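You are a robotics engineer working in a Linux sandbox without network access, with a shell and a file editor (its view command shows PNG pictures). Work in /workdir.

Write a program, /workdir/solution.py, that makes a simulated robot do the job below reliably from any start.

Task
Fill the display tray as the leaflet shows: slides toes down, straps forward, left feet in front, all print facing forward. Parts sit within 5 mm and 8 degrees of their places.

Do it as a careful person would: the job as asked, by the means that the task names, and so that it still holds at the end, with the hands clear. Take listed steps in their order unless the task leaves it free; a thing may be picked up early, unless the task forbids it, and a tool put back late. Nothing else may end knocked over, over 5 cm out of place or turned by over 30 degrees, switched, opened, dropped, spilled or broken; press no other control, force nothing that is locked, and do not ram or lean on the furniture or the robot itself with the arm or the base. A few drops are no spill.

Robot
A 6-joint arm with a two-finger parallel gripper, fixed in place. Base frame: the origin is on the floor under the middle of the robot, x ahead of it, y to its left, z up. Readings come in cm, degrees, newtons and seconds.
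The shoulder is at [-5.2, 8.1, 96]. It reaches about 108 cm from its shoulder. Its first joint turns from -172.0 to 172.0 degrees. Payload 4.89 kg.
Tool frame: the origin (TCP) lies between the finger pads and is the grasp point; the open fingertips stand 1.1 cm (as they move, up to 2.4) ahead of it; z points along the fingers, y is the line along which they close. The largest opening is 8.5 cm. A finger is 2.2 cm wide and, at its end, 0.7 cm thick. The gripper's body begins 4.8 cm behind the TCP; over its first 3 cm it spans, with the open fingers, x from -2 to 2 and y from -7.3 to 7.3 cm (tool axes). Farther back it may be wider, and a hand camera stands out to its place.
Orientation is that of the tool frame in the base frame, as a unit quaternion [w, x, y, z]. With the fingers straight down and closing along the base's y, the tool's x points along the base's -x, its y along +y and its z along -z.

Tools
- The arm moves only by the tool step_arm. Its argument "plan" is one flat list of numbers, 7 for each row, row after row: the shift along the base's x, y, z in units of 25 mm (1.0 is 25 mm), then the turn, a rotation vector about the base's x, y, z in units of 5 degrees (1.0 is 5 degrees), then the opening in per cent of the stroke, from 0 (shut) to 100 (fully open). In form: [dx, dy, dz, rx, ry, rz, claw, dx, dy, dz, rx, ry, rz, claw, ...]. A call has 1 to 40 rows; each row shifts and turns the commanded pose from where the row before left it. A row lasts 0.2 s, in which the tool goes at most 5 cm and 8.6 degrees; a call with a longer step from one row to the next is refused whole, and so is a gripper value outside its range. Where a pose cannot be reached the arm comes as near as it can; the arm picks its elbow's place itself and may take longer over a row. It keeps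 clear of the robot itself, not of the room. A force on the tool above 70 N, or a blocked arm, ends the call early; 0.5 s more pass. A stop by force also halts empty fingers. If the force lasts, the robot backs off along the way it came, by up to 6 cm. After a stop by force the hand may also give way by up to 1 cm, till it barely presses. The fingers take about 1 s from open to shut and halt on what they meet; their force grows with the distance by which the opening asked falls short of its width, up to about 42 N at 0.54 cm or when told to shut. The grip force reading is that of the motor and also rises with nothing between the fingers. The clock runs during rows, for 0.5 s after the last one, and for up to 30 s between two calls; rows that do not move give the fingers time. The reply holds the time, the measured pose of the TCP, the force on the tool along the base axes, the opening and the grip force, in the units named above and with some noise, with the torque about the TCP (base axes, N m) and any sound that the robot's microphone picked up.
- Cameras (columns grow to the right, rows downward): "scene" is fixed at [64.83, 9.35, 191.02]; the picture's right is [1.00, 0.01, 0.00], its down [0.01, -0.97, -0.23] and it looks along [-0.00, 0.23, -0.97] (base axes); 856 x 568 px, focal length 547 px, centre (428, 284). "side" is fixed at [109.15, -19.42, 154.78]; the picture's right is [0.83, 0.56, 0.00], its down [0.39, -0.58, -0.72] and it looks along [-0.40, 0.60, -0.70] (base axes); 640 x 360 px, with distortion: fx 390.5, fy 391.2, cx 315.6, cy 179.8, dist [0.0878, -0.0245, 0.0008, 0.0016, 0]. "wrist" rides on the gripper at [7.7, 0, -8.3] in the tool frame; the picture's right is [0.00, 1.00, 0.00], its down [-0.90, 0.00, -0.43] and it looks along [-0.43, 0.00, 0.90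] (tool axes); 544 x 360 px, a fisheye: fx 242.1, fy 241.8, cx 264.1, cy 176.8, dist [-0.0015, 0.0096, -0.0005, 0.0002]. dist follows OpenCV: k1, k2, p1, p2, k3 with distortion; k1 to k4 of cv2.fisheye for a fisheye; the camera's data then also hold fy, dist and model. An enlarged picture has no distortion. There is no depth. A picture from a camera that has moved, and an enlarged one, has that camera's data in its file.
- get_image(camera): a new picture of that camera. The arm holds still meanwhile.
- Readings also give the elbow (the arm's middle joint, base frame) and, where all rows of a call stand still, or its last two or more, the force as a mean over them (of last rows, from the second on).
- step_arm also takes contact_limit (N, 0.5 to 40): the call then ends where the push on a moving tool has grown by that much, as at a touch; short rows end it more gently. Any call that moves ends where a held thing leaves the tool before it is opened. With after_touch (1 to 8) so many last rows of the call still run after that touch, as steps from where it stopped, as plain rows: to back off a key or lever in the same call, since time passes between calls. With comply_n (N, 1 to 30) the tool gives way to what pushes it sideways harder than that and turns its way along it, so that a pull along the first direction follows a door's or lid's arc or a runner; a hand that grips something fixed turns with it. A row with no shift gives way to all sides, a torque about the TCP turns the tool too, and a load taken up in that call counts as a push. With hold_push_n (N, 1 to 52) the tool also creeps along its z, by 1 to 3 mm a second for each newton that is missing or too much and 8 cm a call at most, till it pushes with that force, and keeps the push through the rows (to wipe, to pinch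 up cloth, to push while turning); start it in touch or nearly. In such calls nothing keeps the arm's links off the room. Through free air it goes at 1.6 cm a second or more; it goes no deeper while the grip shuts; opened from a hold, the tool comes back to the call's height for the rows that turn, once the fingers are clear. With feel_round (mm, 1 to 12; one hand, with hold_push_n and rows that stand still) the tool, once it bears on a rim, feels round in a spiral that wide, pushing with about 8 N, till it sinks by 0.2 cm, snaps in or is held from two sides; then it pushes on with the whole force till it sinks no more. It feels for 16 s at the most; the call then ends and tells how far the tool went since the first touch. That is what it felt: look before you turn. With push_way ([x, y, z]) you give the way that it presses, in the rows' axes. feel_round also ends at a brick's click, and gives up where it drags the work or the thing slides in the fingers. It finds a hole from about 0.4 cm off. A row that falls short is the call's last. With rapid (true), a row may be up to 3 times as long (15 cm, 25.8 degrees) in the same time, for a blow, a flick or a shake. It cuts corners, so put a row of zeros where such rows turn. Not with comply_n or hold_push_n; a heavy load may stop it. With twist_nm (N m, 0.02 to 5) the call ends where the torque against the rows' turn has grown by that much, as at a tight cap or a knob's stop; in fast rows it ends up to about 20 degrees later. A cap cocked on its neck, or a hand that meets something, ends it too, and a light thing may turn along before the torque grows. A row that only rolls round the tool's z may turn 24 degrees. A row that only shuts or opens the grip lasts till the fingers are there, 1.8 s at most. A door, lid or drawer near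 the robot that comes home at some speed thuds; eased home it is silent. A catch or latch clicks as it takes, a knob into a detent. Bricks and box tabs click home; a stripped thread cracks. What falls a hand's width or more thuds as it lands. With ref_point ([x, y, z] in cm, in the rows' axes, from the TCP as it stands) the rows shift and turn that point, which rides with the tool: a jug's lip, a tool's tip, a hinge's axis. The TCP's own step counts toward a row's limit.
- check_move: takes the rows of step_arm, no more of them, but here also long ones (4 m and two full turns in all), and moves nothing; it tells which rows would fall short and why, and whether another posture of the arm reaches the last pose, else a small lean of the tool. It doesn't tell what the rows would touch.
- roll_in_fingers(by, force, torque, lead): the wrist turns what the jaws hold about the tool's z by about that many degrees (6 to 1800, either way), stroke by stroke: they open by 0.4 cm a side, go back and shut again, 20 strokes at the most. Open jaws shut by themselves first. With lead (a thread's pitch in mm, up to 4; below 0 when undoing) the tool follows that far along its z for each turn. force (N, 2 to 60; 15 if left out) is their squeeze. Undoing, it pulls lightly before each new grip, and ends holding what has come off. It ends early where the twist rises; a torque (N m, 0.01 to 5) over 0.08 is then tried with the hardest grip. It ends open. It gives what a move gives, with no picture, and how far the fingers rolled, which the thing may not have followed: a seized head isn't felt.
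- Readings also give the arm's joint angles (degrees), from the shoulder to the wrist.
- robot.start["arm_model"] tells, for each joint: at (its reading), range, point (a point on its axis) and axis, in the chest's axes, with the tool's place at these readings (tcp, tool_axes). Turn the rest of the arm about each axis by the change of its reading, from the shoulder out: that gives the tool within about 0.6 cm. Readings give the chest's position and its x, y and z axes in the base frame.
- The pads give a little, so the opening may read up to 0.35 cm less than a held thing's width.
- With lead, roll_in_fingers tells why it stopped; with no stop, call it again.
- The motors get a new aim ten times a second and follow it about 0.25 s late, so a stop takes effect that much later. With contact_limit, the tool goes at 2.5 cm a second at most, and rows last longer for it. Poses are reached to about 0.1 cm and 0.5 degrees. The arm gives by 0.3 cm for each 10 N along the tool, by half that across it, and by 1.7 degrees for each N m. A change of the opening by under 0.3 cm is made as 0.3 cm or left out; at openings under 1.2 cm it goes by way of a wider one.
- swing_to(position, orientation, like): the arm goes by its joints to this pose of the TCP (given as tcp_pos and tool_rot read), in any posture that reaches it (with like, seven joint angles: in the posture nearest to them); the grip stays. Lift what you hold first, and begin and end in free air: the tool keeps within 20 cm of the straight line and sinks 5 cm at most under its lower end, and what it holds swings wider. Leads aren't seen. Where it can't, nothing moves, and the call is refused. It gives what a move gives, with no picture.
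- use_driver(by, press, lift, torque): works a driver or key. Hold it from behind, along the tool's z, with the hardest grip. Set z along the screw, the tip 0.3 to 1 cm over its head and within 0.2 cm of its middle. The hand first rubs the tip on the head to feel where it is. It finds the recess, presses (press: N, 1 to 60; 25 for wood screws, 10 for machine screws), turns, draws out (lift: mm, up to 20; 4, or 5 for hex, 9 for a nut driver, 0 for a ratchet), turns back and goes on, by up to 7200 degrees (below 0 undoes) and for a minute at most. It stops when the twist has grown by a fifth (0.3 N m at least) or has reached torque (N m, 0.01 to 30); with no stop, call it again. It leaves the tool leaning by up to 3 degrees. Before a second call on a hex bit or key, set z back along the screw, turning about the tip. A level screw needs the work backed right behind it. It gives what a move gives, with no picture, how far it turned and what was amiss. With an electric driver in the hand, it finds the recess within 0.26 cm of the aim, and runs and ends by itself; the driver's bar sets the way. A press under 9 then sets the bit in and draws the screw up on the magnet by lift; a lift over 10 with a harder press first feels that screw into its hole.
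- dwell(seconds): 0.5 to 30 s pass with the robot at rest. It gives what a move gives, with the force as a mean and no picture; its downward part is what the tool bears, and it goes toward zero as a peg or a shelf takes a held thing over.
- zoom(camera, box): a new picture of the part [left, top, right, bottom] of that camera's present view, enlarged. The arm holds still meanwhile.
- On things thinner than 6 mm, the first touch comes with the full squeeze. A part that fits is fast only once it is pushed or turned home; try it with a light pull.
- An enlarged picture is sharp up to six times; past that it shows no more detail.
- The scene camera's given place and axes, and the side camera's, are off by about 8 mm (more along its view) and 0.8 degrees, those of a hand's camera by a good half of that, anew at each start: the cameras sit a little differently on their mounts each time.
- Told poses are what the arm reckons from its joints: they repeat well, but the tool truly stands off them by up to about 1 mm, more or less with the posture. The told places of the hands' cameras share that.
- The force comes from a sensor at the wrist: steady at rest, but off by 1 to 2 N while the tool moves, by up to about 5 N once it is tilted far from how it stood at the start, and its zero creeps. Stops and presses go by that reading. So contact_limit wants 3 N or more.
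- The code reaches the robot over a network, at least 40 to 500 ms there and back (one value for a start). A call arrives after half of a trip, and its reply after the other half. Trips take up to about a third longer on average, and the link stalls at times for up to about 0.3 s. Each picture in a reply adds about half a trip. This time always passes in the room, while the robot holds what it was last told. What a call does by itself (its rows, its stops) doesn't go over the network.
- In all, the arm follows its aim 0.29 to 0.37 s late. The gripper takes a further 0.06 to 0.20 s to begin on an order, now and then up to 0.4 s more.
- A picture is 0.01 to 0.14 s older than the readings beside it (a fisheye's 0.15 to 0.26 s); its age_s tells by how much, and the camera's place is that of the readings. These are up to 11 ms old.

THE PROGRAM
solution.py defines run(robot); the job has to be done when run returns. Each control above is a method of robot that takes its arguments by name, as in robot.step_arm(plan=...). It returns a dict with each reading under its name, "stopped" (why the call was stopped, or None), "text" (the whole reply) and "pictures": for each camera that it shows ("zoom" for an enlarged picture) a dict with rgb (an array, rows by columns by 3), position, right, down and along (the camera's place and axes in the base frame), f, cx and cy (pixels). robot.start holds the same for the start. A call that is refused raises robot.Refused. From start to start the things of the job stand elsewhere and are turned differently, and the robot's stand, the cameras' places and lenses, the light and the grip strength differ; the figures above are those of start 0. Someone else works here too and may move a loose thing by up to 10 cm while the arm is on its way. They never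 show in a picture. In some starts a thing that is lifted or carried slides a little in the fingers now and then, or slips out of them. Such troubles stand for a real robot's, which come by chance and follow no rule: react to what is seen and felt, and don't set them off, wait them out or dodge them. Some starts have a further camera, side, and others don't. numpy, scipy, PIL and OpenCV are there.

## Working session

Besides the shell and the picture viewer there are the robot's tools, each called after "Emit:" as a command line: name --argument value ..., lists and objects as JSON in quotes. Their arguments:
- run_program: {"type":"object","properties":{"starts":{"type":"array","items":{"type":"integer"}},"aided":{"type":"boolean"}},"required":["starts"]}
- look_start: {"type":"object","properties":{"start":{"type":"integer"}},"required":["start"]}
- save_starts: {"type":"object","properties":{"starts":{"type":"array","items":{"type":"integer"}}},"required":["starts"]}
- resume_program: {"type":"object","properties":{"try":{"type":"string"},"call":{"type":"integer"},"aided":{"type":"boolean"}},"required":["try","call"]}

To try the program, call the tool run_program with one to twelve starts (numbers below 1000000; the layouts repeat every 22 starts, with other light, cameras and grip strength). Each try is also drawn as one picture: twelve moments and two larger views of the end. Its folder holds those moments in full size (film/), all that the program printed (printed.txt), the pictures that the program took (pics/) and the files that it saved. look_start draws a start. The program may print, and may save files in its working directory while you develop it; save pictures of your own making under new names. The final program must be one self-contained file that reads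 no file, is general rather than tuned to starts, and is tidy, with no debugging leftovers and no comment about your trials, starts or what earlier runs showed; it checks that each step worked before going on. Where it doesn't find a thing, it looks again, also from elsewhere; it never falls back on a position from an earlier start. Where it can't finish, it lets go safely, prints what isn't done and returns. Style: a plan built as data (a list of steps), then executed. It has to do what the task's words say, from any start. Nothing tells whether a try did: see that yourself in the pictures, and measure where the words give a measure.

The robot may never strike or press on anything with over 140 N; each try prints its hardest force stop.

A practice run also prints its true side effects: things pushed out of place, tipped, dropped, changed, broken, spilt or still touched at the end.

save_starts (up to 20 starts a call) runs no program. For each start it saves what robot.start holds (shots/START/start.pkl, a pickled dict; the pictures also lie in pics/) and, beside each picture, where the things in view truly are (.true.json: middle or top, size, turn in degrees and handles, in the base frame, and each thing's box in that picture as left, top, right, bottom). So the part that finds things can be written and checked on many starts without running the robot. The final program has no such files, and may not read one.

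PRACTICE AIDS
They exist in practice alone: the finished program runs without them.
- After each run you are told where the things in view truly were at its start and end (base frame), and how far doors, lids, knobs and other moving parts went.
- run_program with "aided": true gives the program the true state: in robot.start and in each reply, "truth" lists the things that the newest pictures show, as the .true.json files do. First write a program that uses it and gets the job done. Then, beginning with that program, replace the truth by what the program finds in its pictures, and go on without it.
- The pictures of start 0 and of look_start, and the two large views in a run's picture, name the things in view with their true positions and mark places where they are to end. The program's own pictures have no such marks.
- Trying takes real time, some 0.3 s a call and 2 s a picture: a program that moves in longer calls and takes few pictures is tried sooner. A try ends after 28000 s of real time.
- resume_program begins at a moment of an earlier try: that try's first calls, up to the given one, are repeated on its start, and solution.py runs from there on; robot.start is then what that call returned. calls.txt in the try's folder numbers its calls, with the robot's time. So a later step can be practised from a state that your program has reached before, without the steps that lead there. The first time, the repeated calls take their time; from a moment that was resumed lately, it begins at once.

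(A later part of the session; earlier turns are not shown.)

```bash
        for aside in (0, 0, -0.1, 0.1):
            for start, end, behind in self.stages:
                cell.go(straight(cell.arm.aim, self.goal(start, behind + aside), 1.5), rest=2)
                self.sight()
                cell.arm.settle(self.goal(start, behind + aside))
                if cell.lower(self.goal(end, behind + aside)) > self.catch:
                    break
            else:
                return
            cell.rise(self.stages[0][0] - (at(cell.arm.aim) - at(self.goal(0)))[2], 1.0)
        raise Trouble(f"the {self.name} catches on its way in")

    def let_go(self, gap, pose, base=None):
        self.cell.arm.grip(gap)
        self.locate(pose, base)
        self.cell.rise(6.5)

    def sits(self):
        """Look at the part on its seat, and tell whether it sits well."""
        tray = self.cell.tray
        spot = np.maximum(apply(inv(tray.pose), at(self.target)), (-99, -99, RIM))
        views = [tray.look(*angles, 28, 18, spot=spot) for angles in self.checks]
        if not tray.track(*views):
            tray.find()
            views = [tray.look(*angles, 28, 18, spot=spot) for angles in self.checks]
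        pose, share = self.measure(views)
        self.locate(pose, self.host if share > 0.3 else None)
        error = inv(self.target) @ pose
        return share > 0.3 and norm(at(error)) < self.tolerance[0] and norm(rotation_vector(error)) < self.tolerance[1]


class Upright(Part):
    """A flat part that stands upright in a holder and is pinched by its faces."""

    checks = ((0, 5), (25, 45))
    play = (0.05, 0.2, 0.05, 0, 0.3, 0.5)        # how far it may seem to lie off its grip

    def __init__(self, cell, name, host, seat, half, height, holder):
        super().__init__(cell, name, host, seat, ((-half, -0.2, -height), (half, 0.2, 0)))
        self.half, self.height, self.holder = half, height, holder

    def take(self):
        cell, grip = self.cell, self.hold
        if self.base is None:
            self.find()
        fingers = at(grip @ shift(z=fingertip(0.3)))
        cell.travel(tipped(shift(z=4.5) @ self.pose, fingers, grip) @ grip, self.gap)
        pose, share = fit([cell.snap(at(self.pose), 9)], self.cues, self.pose, (0.1, 0.5, 0, 0, 0, 1), (0.4, 0.3, 0.2, 0.12))
        if share < 0.4:
            self.locate(self.pose)
            raise Trouble(f"the {self.name} has moved")
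        if cell.lower(tipped(pose, fingers, grip) @ grip) > 0.5:
            raise Trouble(f"the fingers met something over the {self.name}")
        pose = tipped(pose, (0, -1.8, TABLE - at(pose)[2]), grip, 1.3)
        cell.go(straight(cell.arm.aim, pose @ grip, 0.5, 1.5), rest=2)
        off = apply(inv(pose), at(cell.arm.pose)) - at(grip)
        if cell.arm.grip(0) < 0.15:
            cell.arm.grip(self.gap)
            raise Trouble(f"the fingers missed the {self.name}")
        depth = 3.0 if self.base is None else self.stages[0][0]
        self.base, self.local = cell.arm, inv(shift(off[0], 0, off[2]) @ grip)
        cell.go(straight(cell.arm.aim, cell.arm.aim @ shift(z=-depth), 1.0))

    def sight(self):
        """Measure the held part and its host in one picture, so that the camera's errors cancel."""
        view = self.cell.snap(at(self.pose) - self.height * Z, 30)
        if not self.host.track(view):
            raise Trouble(f"the place of the {self.name} has moved")
        local, share = fit([view], self.cues, self.local, self.play, (0.3, 0.2, 0.12, 0.08), held=True)
        self.local = local if share > 0.4 else self.local

    def bring(self):
        self.cell.travel(drawn_in(self.goal(self.stages[0][0] + 1.5)))

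    def put(self):
        self.bring()
        self.feed()
        self.let_go(min(self.gap, 2.0), self.target, self.host)

    def measure(self, views):
        return fit(views, self.seated_cues, self.target, (0.5, 0.5, 0.5, 4, 4, 4))


class Divider(Upright):
    def __init__(self, cell, name, seat, half, holder):
        super().__init__(cell, name, cell.tray, seat @ shift(z=FLOOR + DIVIDER_HEIGHT), half, DIVIDER_HEIGHT, holder)
        self.cues, self.seated_cues = divider_cues(half), divider_cues(half, 2)

    def examine(self, pose):
        views = [self.cell.look(at(pose) - Z, yaw_of(pose) + azimuth, *rest) for azimuth, *rest in self.looks]
        (_, pose), = scan(views, divider_pattern(self.half), at(pose), 1.6, yaw_of(pose) + np.arange(-4, 4.1, 0.5), 0.07)
        pose, share = fit(views, self.cues, pose @ shift(z=STAND + self.height), (1, 1, 0, 0, 0, 3), (0.5, 0.3, 0.2, 0.12, 0.12))
        if share > 0.6:
            self.stand(pose)
        return share > 0.6


class LongDivider(Divider):
    looks = ((90, 40, 27, 17), (90, 0, 27, 17))
    hold, gap = face_grip(3.4, 2.5), 2.5
    stages = ((10.8, 6.6, 0), (6.6, -0.1, 0))
    tolerance = (0.35, 6.0)

    def candidates(self, views):
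        poses = [pose for _, pose in scan(views, divider_pattern(LONG), at(self.host.pose), 35, np.arange(180), 0.14, 3)]
        return [pose @ turn(Z, 0 if pose[:3, 1] @ outward(at(pose)) > 0 else 180) @ shift(z=STAND + self.height)
                for pose in poses]

    def stand(self, pose):
        self.locate(pose)
        self.holder.locate(on_table(pose))


class ShortDivider(Divider):
    looks = ((-80, 35, 24, 11), (0, 5, 22, 11))
    hold, gap = face_grip(-2.5, 2.2), 1.8
    stages = ((10.4, -0.1, 0),)

    def __init__(self, cell, name, column, rack):
        super().__init__(cell, name, shift(column * COLUMN, DIVIDER_Y) @ turn(Z, 90), SHORT, rack)
        self.in_rack = shift(0, -column * RACK_PITCH, STAND + DIVIDER_HEIGHT)

    def racked(self):
        return [part for part in self.cell.things if isinstance(part, ShortDivider) and part.base is None]

    def candidates(self, views):
        pattern = divider_pattern(SHORT, [at(part.in_rack)[1] for part in self.racked()])
        yaws = yaw_of(self.host.pose) + np.arange(-10, 150, 2)
        return [pose @ self.in_rack for _, pose in scan(views, pattern, at(self.host.pose), 60, yaws, 0.14, 3)]

    def stand(self, pose):
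        self.holder.locate(pose @ inv(self.in_rack))
        for part in self.racked():
            part.locate(self.holder.pose @ part.in_rack)


class Header(Upright):
    hold, gap = face_grip(0, 2.8), 4.0
    cues = seated_cues = staticmethod(header_cues)
    stages = ((6.4, 5.0, -0.2), (5.0, -0.1, 0.08))

    def __init__(self, cell, name, stand):
        super().__init__(cell, name, cell.tray, shift(0, SLOT_Y, SLOT_FLOOR + HEADER_HEIGHT), HEADER, HEADER_HEIGHT, stand)

    def candidates(self, views):
        yaws = yaw_of(self.host.pose) + np.arange(-70, 70, 2)
        return [pose @ shift(z=STAND + self.height) for _, pose in scan(views, HEADER_PATTERN, at(self.host.pose), 40, yaws, 0.3)]

    def stand(self, pose):
        self.locate(pose)
        self.holder.locate(on_table(pose))

    def examine(self, pose):
        views = [self.cell.look(at(pose) - 5 * Z, yaw_of(pose) + azimuth, pitch, 34, 19) for azimuth, pitch in ((75, 50), (110, 25))]
        (_, pose), = scan(views, HEADER_PATTERN, at(pose), 3, yaw_of(pose) + np.arange(-6, 7, 1), 0.2)
        pose, share = fit(views, header_cues, pose @ shift(z=STAND + self.height), (1, 1, 0.1, 2, 0, 4), (1, 0.7, 0.5, 0.3, 0.2, 0.12))
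        if share > 0.55:
            self.stand(pose)
        return share > 0.55

    def track(self, view):
        pose, share = fit([view], header_cues, self.pose, (0.05, 0.3, 0, 0, 0, 0.5), (0.4, 0.3, 0.2, 0.12))
        if share > 0.4:
            self.locate(pose, self.host)
        return share > 0.4

    def goal(self, height, behind=0.0):
        return tipped(super().goal(height, behind) @ self.local, -self.height * Z, self.grip) @ self.grip

    def bring(self):
        """Lift the card and come in from behind, over the back wall."""
        foot = self.pose @ shift(z=-self.height)
        start = shift(z=at(foot)[2] - TABLE) @ on_table(foot)
        end = self.target @ shift(0, 0.6, 7 - self.height)
        above = shift(z=max(0, at(end)[2] - at(start)[2])) @ start
        self.cell.go([tipped(foot @ shift(z=self.height), -self.height * Z, self.grip, 0.8) @ self.grip
                      for foot in straight(start, above, 1.5) + straight(above, end, 1.5, 3)], rest=2)


class Clip(Upright):
    hold, gap = face_grip(0, 0.75), 2.4
    stages = ((3.4, 2.1, -0.12), (2.1, 1.3, 0.02))
    catch = 0.3
    play = (0.3, 0.2, 0.3, 0, 4, 1)

    def __init__(self, cell, name, colour, host, seat, rail):
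        super().__init__(cell, name, host, seat @ shift(z=CLIP_BLOCK), CLIP_HALF, 3.0, rail)
        self.colour = colour
        self.cues = self.seated_cues = clip_cues(colour)

    def candidates(self, views):
        yaws = yaw_of(self.cell.tray.pose) + np.arange(-90, 90, 10)
        (_, star), = scan(views, clip_pattern("red", CLIP_ON_RAIL), at(self.cell.tray.pose), 45, yaws, 0.2)
        self.holder.locate(star @ shift(-2 * RAIL_PITCH))
        return [star @ shift(z=CLIP_ON_RAIL)]

    def stand(self, pose):
        self.locate(pose)

    def examine(self, pose):
        cell, rail, pattern = self.cell, self.holder.pose, clip_pattern(self.colour, CLIP_ON_RAIL)
        views = [cell.look(at(rail) + 3 * Z, yaw_of(rail) + 90, 45, 26, 19)]
        (score, pose), = scan(views, pattern, at(rail), 16, yaw_of(rail) + np.arange(-24, 25, 6), 0.15)
        if score < 0.6:
            return False
        views.append(cell.look(at(pose) + 4 * Z, yaw_of(pose) + 180, 12, 18, 6))
        (_, pose), = scan(views, pattern, at(pose), 1.5, yaw_of(pose) + np.arange(-9, 10, 3), 0.1)
        pose, share = fit(views, self.cues, pose @ shift(z=CLIP_ON_RAIL), (1, 1, 0, 0, 0, 6), (0.4, 0.3, 0.2, 0.12, 0.12))
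        if share > 0.45:
            self.locate(pose)
            self.holder.locate(on_table(pose) @ shift(apply(inv(pose), at(rail))[0]))
        return share > 0.45

    def sight(self):
        close = self.cell.snap(at(self.pose) - 2 * Z, 6)
        if not self.track_host(close):
            raise Trouble(f"the place of the {self.name} has moved")
        local, share = fit([close], self.cues, self.local, self.play, (0.4, 0.3, 0.2, 0.12, 0.08), held=True)
        self.local = local if share > 0.4 else self.local

    def track_host(self, close):
        return self.host.track(close, self.cell.snap(at(self.pose), 30))

    def put(self):
        self.bring()
        self.feed()
        self.let_go(1.3, self.target, self.host)


class Star(Clip):
    hold = face_grip(0, -1.4)
    stages = ((3.4, 2.1, -0.12), (2.1, -0.1, 0.02))
    catch = 0.5

    def __init__(self, cell, name, header, rail):
        super().__init__(cell, name, "red", header, shift(STAR_X), rail)
        self.bounds = np.array([((-STAR_RADIUS, -0.35, -3), (STAR_RADIUS, 0.35, STAR_MIDDLE + STAR_RADIUS))])

    def track_host(self, close):
        return self.host.track(close)

    def goal(self, height, behind=0.0):
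        return tipped(super().goal(height, behind) @ self.local, -2.2 * Z, self.grip) @ self.grip
EOF
cat > src/f_slides.py <<'EOF'


# -------------------------------------------------------------------------------------- the slides

@dataclass(eq=False)
class Hold:
    """A way to take a slide across its sole: the tool's pose, the opening, and the slide's width there."""
    pose: np.ndarray
    gap: float
    width: float


def side_hold(y, tilt, roll, flip, gap, width):
    """Tilted toward the toe and rolled to one side, with the fingers' corners just over the table."""
    axes = turn(Y, roll) @ turn(X, tilt) @ DOWN @ turn(Z, 90 + flip)
    tips = [corners((-1.1, -g / 2 - 0.7, fingertip(g)), (1.1, g / 2 + 0.7, fingertip(g))) for g in (gap, 0.6 * width)]
    pose = axes @ shift(z=-fingertip(0.6 * width))
    return Hold(shift(0, y, 0.3 - apply(pose, np.vstack(tips))[:, 2].min()) @ pose, gap, width)


HEEL_HOLDS = [side_hold(-4.6, tilt, 0, 0, 6.0, 4.3) for tilt in (45, 52, 40)]
CARRY_HOLDS = [side_hold(1.0, tilt, roll, flip, 7.4, 5.55) for roll in (0, 20, -20)
               for tilt in (0, 15, -15, 30, -30, 40, -40) for flip in (0, 180)]


class Slide(Part):
    """A slide is stood up by its heel. Where the hand can't get at the heel, it is first laid elsewhere."""

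    stages = ((11.0, -0.1, 0),)
    catch = 0.8
    checks = ((0, 5), (50, 40))
    tolerance = (0.5, 7.0)

    def __init__(self, cell, name, colour, foot):
        seat = shift(COLUMNS[colour], SOLE_Y[foot], FLOOR + 7.45) @ turn(X, -90) @ turn(Y, 180)
        super().__init__(cell, name, cell.tray, seat, ((-2.3, -7.45, 0), (2.3, -1.3, 2)),
                         ((-2.9, -1.3, 0), (2.9, 4.1, 4.8)), ((-2.8, 4.1, 0), (2.8, 7.45, 2.4)))
        self.colour, self.foot, self.cues, self.hold = colour, foot, slide_cues(colour, foot), None

    def candidates(self, views):
        found = scan(views, slide_pattern(self.colour), at(self.host.pose), 60, np.arange(0, 180, 6), 0.4, 3)
        return [pose for score, pose in found if score > 0.5]

    def examine(self, pose):
        """Look at the slide of this colour that lies there, and read which foot it is."""
        view = self.cell.look_down(at(pose) + 2 * Z, 25, 12)
        (score, pose), = scan([view], slide_pattern(self.colour), at(pose), 4, np.arange(0, 180, 5), 0.3)
        pose, _ = max((fit([view], self.cues, pose @ turn(Z, k), ON_TABLE) for k in (0, 180)), key=lambda item: item[1])
        match = read_foot(view, pose)
        slide = self.cell.parts[f"{self.colour} {max(match, key=match.get)} slide"]
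        if score < 0.6 or match[slide.foot] < 0.55:
            return False
        slide.locate(fit([view], slide.cues, pose, ON_TABLE, (0.3, 0.2, 0.12))[0])
        return slide is self

    def room(self, hold, pose):
        return min(self.cell.room(shift(z=z) @ pose @ hold.pose, hold.gap, self) for z in (0, 2.5, 5))

    def ranked(self, holds, pose, least):
        """The holds for which the hand has room, best first."""
        rooms = [min(self.room(hold, pose), 1.2) - 0.01 * k for k, hold in enumerate(holds)]
        return [holds[k] for k in np.argsort(rooms)[::-1] if rooms[k] > least]

    def ease(self):
        if self.pose is None:
            return -99
        return 2 if self.ranked(HEEL_HOLDS, self.pose, 0.5) else min(1, max(self.room(h, self.pose) for h in CARRY_HOLDS))

    def ready_spot(self, grip, gap):
        """The nearest bare spot where the slide can be laid with this grip, and then be taken by the heel."""
        for spot in self.cell.bare_spots(self):
            if self.room(Hold(grip, gap, 0), spot) > 1.2 and self.room(HEEL_HOLDS[0], spot) > 1.5:
                return spot

    def choose_hold(self):
        if self.base is self.host:
            return HEEL_HOLDS[0]
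        self.find()
        for hold in self.ranked(HEEL_HOLDS, self.pose, 0.5):
            return hold
        for hold in self.ranked(CARRY_HOLDS, self.pose, -0.3):
            if self.ready_spot(hold.pose, hold.gap) is not None:
                return hold
        raise Trouble(f"the hand has no room to take the {self.name}")

    def take(self):
        cell, hold = self.cell, self.choose_hold()
        cell.travel(drawn_in(shift(z=6) @ self.pose @ hold.pose), hold.gap)
        if self.base is None:
            pose, share = fit([cell.snap(at(self.pose), 12)], self.cues, self.pose, (0.5, 0.5, 0, 0, 0, 3))
            if share < 0.25 or norm(at(pose) - at(self.pose)) > 0.7:
                raise Trouble(f"the {self.name} has moved")
        if cell.lower(self.pose @ hold.pose, 6) > 0.5:
            raise Trouble(f"the fingers met something over the {self.name}")
        height = 6 if self.base is None else 16
        self.hold = hold
        self.locate(self.pose, cell.arm)
        cell.arm.grip(0)
        cell.rise(height)
        self.sight()

    def sight(self):
        """Measure how the slide, squeezed as it is, lies in the fingers."""
        view = self.cell.snap(apply(self.pose, (0, 1, 2)), 12)
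        squeeze = self.grip @ np.diag([1, self.cell.arm.width / self.hold.width, 1, 1]) @ self.local
        parts = [apply(squeeze, part) for part in SLIDE_PARTS[self.foot]]
        local, share = fit([view], lambda eye: [(self.colour, outline(parts, eye))], self.local,
                           (0.2, 0.6, 0.05, 4, 1, 2), held=True)
        self.local = local if share > 0.5 else self.local

    def put(self):
        cell = self.cell
        if self.hold not in HEEL_HOLDS:
            return self.lay_down(self.ready_spot(self.grip, self.hold.gap))
        self.host.find()
        cell.travel(self.goal(16))
        self.feed()
        self.let_go(5.8, self.target, self.host)

    def lay_down(self, spot):
        if spot is None:
            raise Trouble(f"there is no bare spot for the {self.name}")
        self.cell.travel(shift(z=5) @ spot @ self.grip)
        self.sight()
        self.cell.lower(shift(z=0.05) @ spot @ self.grip, 4)
        self.let_go(self.hold.gap, spot)

    def measure(self, views):
        middle = apply(self.seat, (0, 0, 2.36))[:2]

        def cues(eye):
            marks = outline(SLIDE_PARTS[self.foot], eye)
            points, eye = apply(self.seat, marks[:, :3]), apply(self.seat, eye)
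            at_rim = points + (eye - points) * np.maximum(RIM - points[:, 2:], 0) / (eye[2] - points[:, 2:])
            return [(self.colour, marks[np.all(abs(at_rim[:, :2] - middle) < (3.1, 2.55), axis=1)])]
        return fit(views, cues, self.target, (0.4, 0.3, 0.4, 4, 4, 4))
EOF
git -C /workdir status >/dev/null 2>&1; rm src/e_job.py; cat > src/g_job.py <<'EOF'


# ----------------------------------------------------------------------------------------- the job

class Job(Cell):
    """The tray, the parts and the steps that fill it."""

    def __init__(self, robot):
        super().__init__(robot)
        self.tray = Tray(self)
        self.unknown = Thing(self, ((-130, -130, 0), (130, 130, 18)))
        self.unknown.locate(shift(z=TABLE))
        self.overview = []
        long_stand, header_stand = (Thing(self, ((-10, -1.8, 0), (10, 1.8, 2.5))) for _ in range(2))
        rack = Thing(self, ((-5.6, -5.4, 0), (5.6, 5.4, 2.5)))
        rail = Thing(self, ((-14, -2, 0), (14, 2, 1)), ((-14, -0.4, 0), (14, 0.4, CLIP_ON_RAIL)))
        header = Header(self, "header", header_stand)
        parts = [LongDivider(self, "long divider", shift(0, DIVIDER_Y), LONG, long_stand), header,
                 Star(self, "star", header, rail)]
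        parts += [ShortDivider(self, f"{side} short divider", column, rack) for side, column in SHORT_SIDES.items()]
        parts += [Slide(self, f"{colour} {foot} slide", colour, foot) for colour in COLUMNS for foot in SOLE_Y]
        parts += [Clip(self, f"{colour} clip", colour, self.tray, shift(x, WALL / 2 - TRAY_Y, RIM), rail)
                  for colour, x in COLUMNS.items()]
        self.parts = {part.name: part for part in parts}

    def find_tray(self):
        for azimuth in (None, 0, 45, 90, -45, -90):
            view = self.look_overhead() if azimuth is None else self.look_down(SHOULDER + 70 * heading(azimuth) - 22 * Z, 48, 40)
            self.overview = self.tray.sight(view) and self.tray.calibrate()
            if self.overview:
                return
        raise Trouble("the tray is not to be found")

    def look_round(self, azimuth=0, pitch=12):
        return [self.tray.look(azimuth, pitch, 46, 34, spot=(x, 0, 2)) for x in (30, 0, -30)]

    def lookouts(self, part):
        """Fresh sets of views in which to look for a part."""
        if part.pose is not None:
            spot = at(on_table(part.pose))
            yield [self.look(spot, bearing(outward(spot)), pitch, 42, 28) for pitch in (5, 35)]
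        for azimuth, pitch in ((0, 12), (25, 35)):
            self.overview = self.look_round(azimuth, pitch)
            yield self.overview

    def survey(self):
        self.overview += self.look_round()
        for name in ("header", "long divider", "middle short divider", "star"):
            self.parts[name].stand(self.parts[name].candidates(self.overview)[0])
        self.unknown.locate(None)
        spots = [(slide, pose) for slide in (self.parts[f"{colour} left slide"] for colour in COLUMNS)
                 for pose in slide.candidates(self.overview)[:2]]
        for slide, pose in sorted(spots, key=lambda spot: -bearing(outward(at(spot[1])))):
            slide.examine(pose)
        for colour in COLUMNS:
            self.parts[f"{colour} clip"].locate(self.parts["star"].pose)

    def bare_spots(self, slide):
        """Poses, nearest first, at which a slide would lie on bare table."""
        half, step, plane = 140, 0.5, shift(*at(self.tray.pose))
        table = sum(plan_view(self.overview, name, plane, half, step)[0] for name in ("wood", *COLUMNS))
        table = cv2.blur(np.minimum(table, 1).astype(np.float32), (3, 3)) > 0.6
        spots = apply(plane, grid(span(-54, 54, 3), span(-54, 54, 3), [0]))
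        found = []
        for swing in range(-150, 181, 30):
            footprint = apply(turn(Z, yaw_of(self.tray.pose) + swing), grid(span(-4.5, 4.5, 1.5), span(-9, 9, 1.5), [0]))
            cells = np.round((spots[:, None] + footprint - at(plane)) / step).astype(int) + half
            for spot in spots[table[cells[..., 1], cells[..., 0]].all(axis=1)]:
                found.append((norm((spot - at(slide.pose))[:2]) + abs(swing) / 8, swing, spot))
        boxes, footprint = self.obstacles(slide), grid(span(-3, 3, 1.5), span(-7.5, 7.5, 1.5), [1])
        for _, swing, spot in sorted(found, key=lambda item: item[0]):
            pose = shift(*spot) @ turn(Z, yaw_of(self.tray.pose) + swing)
            if distance_to(apply(pose, footprint), boxes).min() > 2:
                yield pose

    def draw_tray_near(self):
        """Slide the tray toward the robot if the header or the star could not be reached in their places."""
        header, star = self.parts["header"], self.parts["star"]
        seats = ((header, header.seat), (star, header.seat @ star.seat))
        for _ in range(3):
            lack = 0.6 - min(solve_arm(shift(z=part.stages[-1][0]) @ self.tray.pose @ seat @ part.hold)[1] for part, seat in seats)
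            if lack <= 0:
                return
            boxes = self.obstacles(self.tray, self.parts["long divider"], self.parts["long divider"].holder)
            ways = [(lack + 0.4) / np.cos(np.radians(a)) * heading(bearing(outward(at(self.tray.pose))) + 180 + a) for a in (0, 12, -12, 24, -24)]
            self.tray.drag(max(ways, key=lambda way: min(2.5, distance_to(apply(shift(*way) @ self.tray.pose, self.tray.points(1.5)), boxes).min())))
        raise Trouble("the tray stays out of reach")

    def install(self, *names):
        """Put these parts in their places, the easiest first."""
        waiting = [self.parts[name] for name in names]
        while waiting:
            part = max(waiting, key=lambda part: part.ease())
            self.install_part(part)
            waiting.remove(part)

    def install_part(self, part):
        reason = "it does not sit well"
        for _ in range(TRIES):
            try:
                if not self.held:
                    part.take()
                part.put()
                if part.base is part.host and part.sits():
                    return
            except Trouble as trouble:
                reason = trouble
                self.recover()
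        raise Trouble(f"{part.name}: {reason}")

    def recover(self):
        """After a trouble: note whether the fingers still hold something, get clear, and find the tray again."""
        part = self.held
        if part and self.arm.grip(0) < 0.15:
            part.locate(on_table(part.pose))
        self.arm.follow([drawn_in(pose) for pose in straight(self.arm.aim, shift(z=6) @ self.arm.aim, 1.5)])
        self.tray.find()


TRIES = 6
PLAN = [
    ("find the tray", Job.find_tray, []),
    ("find the parts", Job.survey, []),
    ("long divider", Job.install, ["long divider"]),
    ("tray within reach", Job.draw_tray_near, []),
    ("short dividers", Job.install, [f"{side} short divider" for side in SHORT_SIDES]),
    ("right feet in the back row", Job.install, [f"{colour} right slide" for colour in COLUMNS]),
    ("left feet in the front row", Job.install, [f"{colour} left slide" for colour in COLUMNS]),
    ("size clips", Job.install, [f"{colour} clip" for colour in COLUMNS]),
    ("header", Job.install, ["header"]),
    ("star", Job.install, ["star"]),
]


def run(robot):
    job = Job(robot)
    for number, (title, action, arguments) in enumerate(PLAN):
        try:
            action(job, *arguments)
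        except Trouble as trouble:
            print(f"Stopped: {trouble}. Not done: {', '.join(step[0] for step in PLAN[number:])}.")
            return
    print("The tray is filled.")
EOF
python3 - <<'EOF'
p='/workdir/src/c_things.py'; s=open(p).read()
s+='''

# The leaflet, in the tray's frame.
COLUMNS = {"pink": -1.5 * COLUMN, "green": -0.5 * COLUMN, "orange": 0.5 * COLUMN, "purple": 1.5 * COLUMN}
SHORT_SIDES = {"left": -1, "middle": 0, "right": 1}
SOLE_Y = {"right": 4.85, "left": -0.75}          # where the soles stand: right feet behind, left feet in front
SLOT_Y, SLOT_FLOOR, STAR_X = 5.6, 5.6, 10.1
'''
s=s.replace("CLIP_HALF, CLIP_BLOCK, CLIP_ON_RAIL, STAR_MIDDLE, STAR_RADIUS = 1.8, 0.4, 4.6, 1.85, 2.25","CLIP_HALF, CLIP_BLOCK, CLIP_ON_RAIL, RAIL_PITCH, STAR_MIDDLE, STAR_RADIUS = 1.8, 0.4, 4.6, 5.5, 1.85, 2.25")
open(p,'w').write(s)
EOF
cat > dev/wrap.py <<'EOF'


# ---- development logging
import pickle as _pk, sys as _sys, time as _tm, traceback as _tb
np.set_printoptions(suppress=True,linewidth=220,precision=2)
_LOG=open('log.txt','w'); _ST=dict(n=0,views=[],truth={},job=None,clock=0,fits=[],rel=None,sits=[])
def _p(*a): print(f"[{_ST['n']} {_ST['clock']:.0f}s]",*a,file=_LOG,flush=True)
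def _d(a,b): d=inv(b)@a; return np.r_[at(d),rotation_vector(d)].round(2)
def _who(k=2):
    f=_sys._getframe(k); out=[]
    while f and len(out)<2:
        if f.f_code.co_name not in ('g','fit','scan','<genexpr>','<listcomp>','_tinit','<lambda>','_vinit'): out.append(f.f_code.co_name)
        f=f.f_back
    return '<'.join(out)
def _truth(T):
    j=_ST['job']; H=j and j.held
    for t in T or []:
        v=np.r_[t['centre'],t['yaw'],t['tilt']]; nm=t['name']
        if H and norm(v[:3]-apply(H.pose,H.bounds.mean((0,1))))<2.5 and (getattr(H,'colour','divider') in nm):
            if _ST['rel'] is None or _ST['rel'][0] is not H: _ST['rel']=(H,None)
            rel=np.r_[apply(inv(j.arm.pose),v[:3]),v[4]-np.degrees(np.arccos(H.pose[2,2]))]
            if _ST['rel'][1] is not None and (norm(rel[:3]-_ST['rel'][1][:3])>.22): _p('   SLIP',H.name,_ST['rel'][1],rel)
            _ST['rel']=(H,rel); _p('   held',nm[:12],'centre err',apply(inv(H.pose),v[:3])-(H.bounds.max((0,1))+H.bounds.min((0,1)))/2,'tilt err',round(rel[3]))
            _ST['truth'].pop(nm,None); continue
        if 'short' in nm: continue
        o=_ST['truth'].get(nm)
        ch=o is not None and (norm(v[:3]-o[:3])>.25 or abs(v[3:]-o[3:]).max()>2)
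        if ch: _p('   MOVED' if norm(v[:3]-o[:3])>1.5 else '   truth',nm[:14],v,'from',o)
        if o is None or ch: _ST['truth'][nm]=v
    if not H: _ST['rel']=None
class _Robot:
    def __init__(s,r): s._r=r; s.start=r.start; s.Refused=r.Refused
    def __getattr__(s,n):
        def f(**k):
            r=getattr(s._r,n)(**k); _ST['n']+=1; _ST['clock']=r.get('clock',_ST['clock'])
            if r.get('stopped'): _p('   STOP',r['stopped'][11:15],'touch' if 'changed by as' in r['stopped'] else r['stopped'][15:80],r.get('wrist_force'),'w',r['width'])
            if n=='zoom': _ST['tr']=r.get('truth'); _truth(r.get('truth'))
            return r
        return f
_vi=View.__init__
def _vinit(s,picture,camera,tool=None,gap=None):
    _vi(s,picture,camera,tool,gap); s.k=len(_ST['views'])
    _ST['views'].append(dict(n=_ST['n'],pic={k:v for k,v in picture.items() if k!='rgb'},tool=tool,gap=gap,truth=_ST.get('tr'),who=_who(3),tray=None if _ST['job'] is None else _ST['job'].tray.pose))
View.__init__=_vinit
_fit=fit
def fit(views,cues,pose,spread,*a,**k):
    r=_fit(views,cues,pose,spread,*a,**k); _p('  fit',_who(),[v.k for v in views],_d(r[0],pose),round(r[1],2))
    _ST['fits'].append(dict(who=_who(),n=_ST['n'],part=_ST.get('part'),share=r[1],views=[v.k for v in views],start=pose,pose=r[0],held=k.get('held',False),marks=[cues(at(inv(inv(v.pose)@(v.tool@r[0] if k.get('held') else r[0])))) for v in views])); return r
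_scan=scan
def scan(*a,**k):
    r=_scan(*a,**k); _p('  scan',_who(),a[1][0][0],[(round(s,2),at(p)[:2].round(1).tolist(),round(yaw_of(p))) for s,p in r]); return r
def _trace(cls,name,show):
    f=getattr(cls,name)
    def g(s,*a,**k):
        r=f(s,*a,**k); _p(' ',name,_who(),show(s,a,r)); return r
    g.__name__=name; setattr(cls,name,g)
_trace(Cell,'lower',lambda s,a,r:f'left {r:.2f} F {s.arm.force} w {s.arm.width}')
_trace(Arm,'grip',lambda s,a,r:f'{a[0]:.1f} -> {r}')
_trace(Slide,'choose_hold',lambda s,a,r:f'heel {HEEL_HOLDS.index(r)}' if r in HEEL_HOLDS else f'carry {CARRY_HOLDS.index(r)} room {s.room(r,s.pose):.1f}')
def _sat(s,a,r):
    T=[t for t in _ST.get('tr') or [] if norm(np.array(t['centre'])-apply(s.pose,(s.bounds.max((0,1))+s.bounds.min((0,1)))/2))<1.5 and getattr(s,'colour','divider') in t['name']]
    c=apply(inv(s.cell.tray.pose),np.array(T[0]['centre'])) if T else None
    return f"{s.name} {r} err {_d(s.pose,s.target)} true {c} {T and (round(T[0]['yaw']-yaw_of(s.cell.tray.pose)),T[0]['tilt'])}"
_trace(Part,'sits',_sat)
_ji=Job.__init__
def _jinit(s,robot): _ji(s,robot); _ST['job']=s
Job.__init__=_jinit
_ti=Trouble.__init__
def _tinit(s,*a): _ti(s,*a); _p('TROUBLE',a,_who())
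Trouble.__init__=_tinit
def _save():
    j=_ST['job']; ix=lambda b: None if b is None else -1 if b is j.arm else j.things.index(b)
    _pk.dump(dict(things=[(ix(t.base),t.local) for t in j.things],cam=(j.wrist.error,j.wrist.gain),overview=[v.k for v in j.overview],gap=j.arm.gap,aim=j.arm.aim),open(f'state_{_ST["n"]:04d}.pkl','wb'))
_ip=Job.install_part
def _ipart(job,part): _p('STEP',part.name); _ST['part']=part.name; _save(); return _ip(job,part)
Job.install_part=_ipart
_run=run
def run(robot):
    t0=_tm.process_time()
    try: _run(_Robot(robot))
    except Exception: _p(_tb.format_exc()); print(_tb.format_exc()[-600:])
    _p('END cpu',round(_tm.process_time()-t0)); j=_ST['job']
    _pk.dump(dict(views=_ST['views'],fits=_ST['fits'],cam=(j.wrist.error,j.wrist.gain,j.overhead.error,j.overhead.gain),things=[(getattr(t,'name',None),t.pose) for t in j.things]),open('dev.pkl','wb'))
EOF
sh dev/mk.sh wrap; python3 -c "
exec(open('dev/lib.py').read())
for h in HEEL_HOLDS[:1]+CARRY_HOLDS[:1]+CARRY_HOLDS[14:15]: print(h.pose.round(2))"
```

```text
[[-0.    1.    0.   -0.  ]
 [ 0.71 -0.    0.71 -6.3 ]
 [ 0.71  0.   -0.71  2.78]
 [ 0.    0.    0.    1.  ]]
[[-0.    1.    0.   -0.  ]
 [ 1.    0.    0.    1.  ]
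 [-0.    0.   -1.    2.64]
 [ 0.    0.    0.    1.  ]]
[[-0.    0.94 -0.34  0.8 ]
 [ 1.    0.    0.    1.  ]
 [ 0.   -0.34 -0.94  3.31]
 [ 0.    0.    0.    1.  ]]
```

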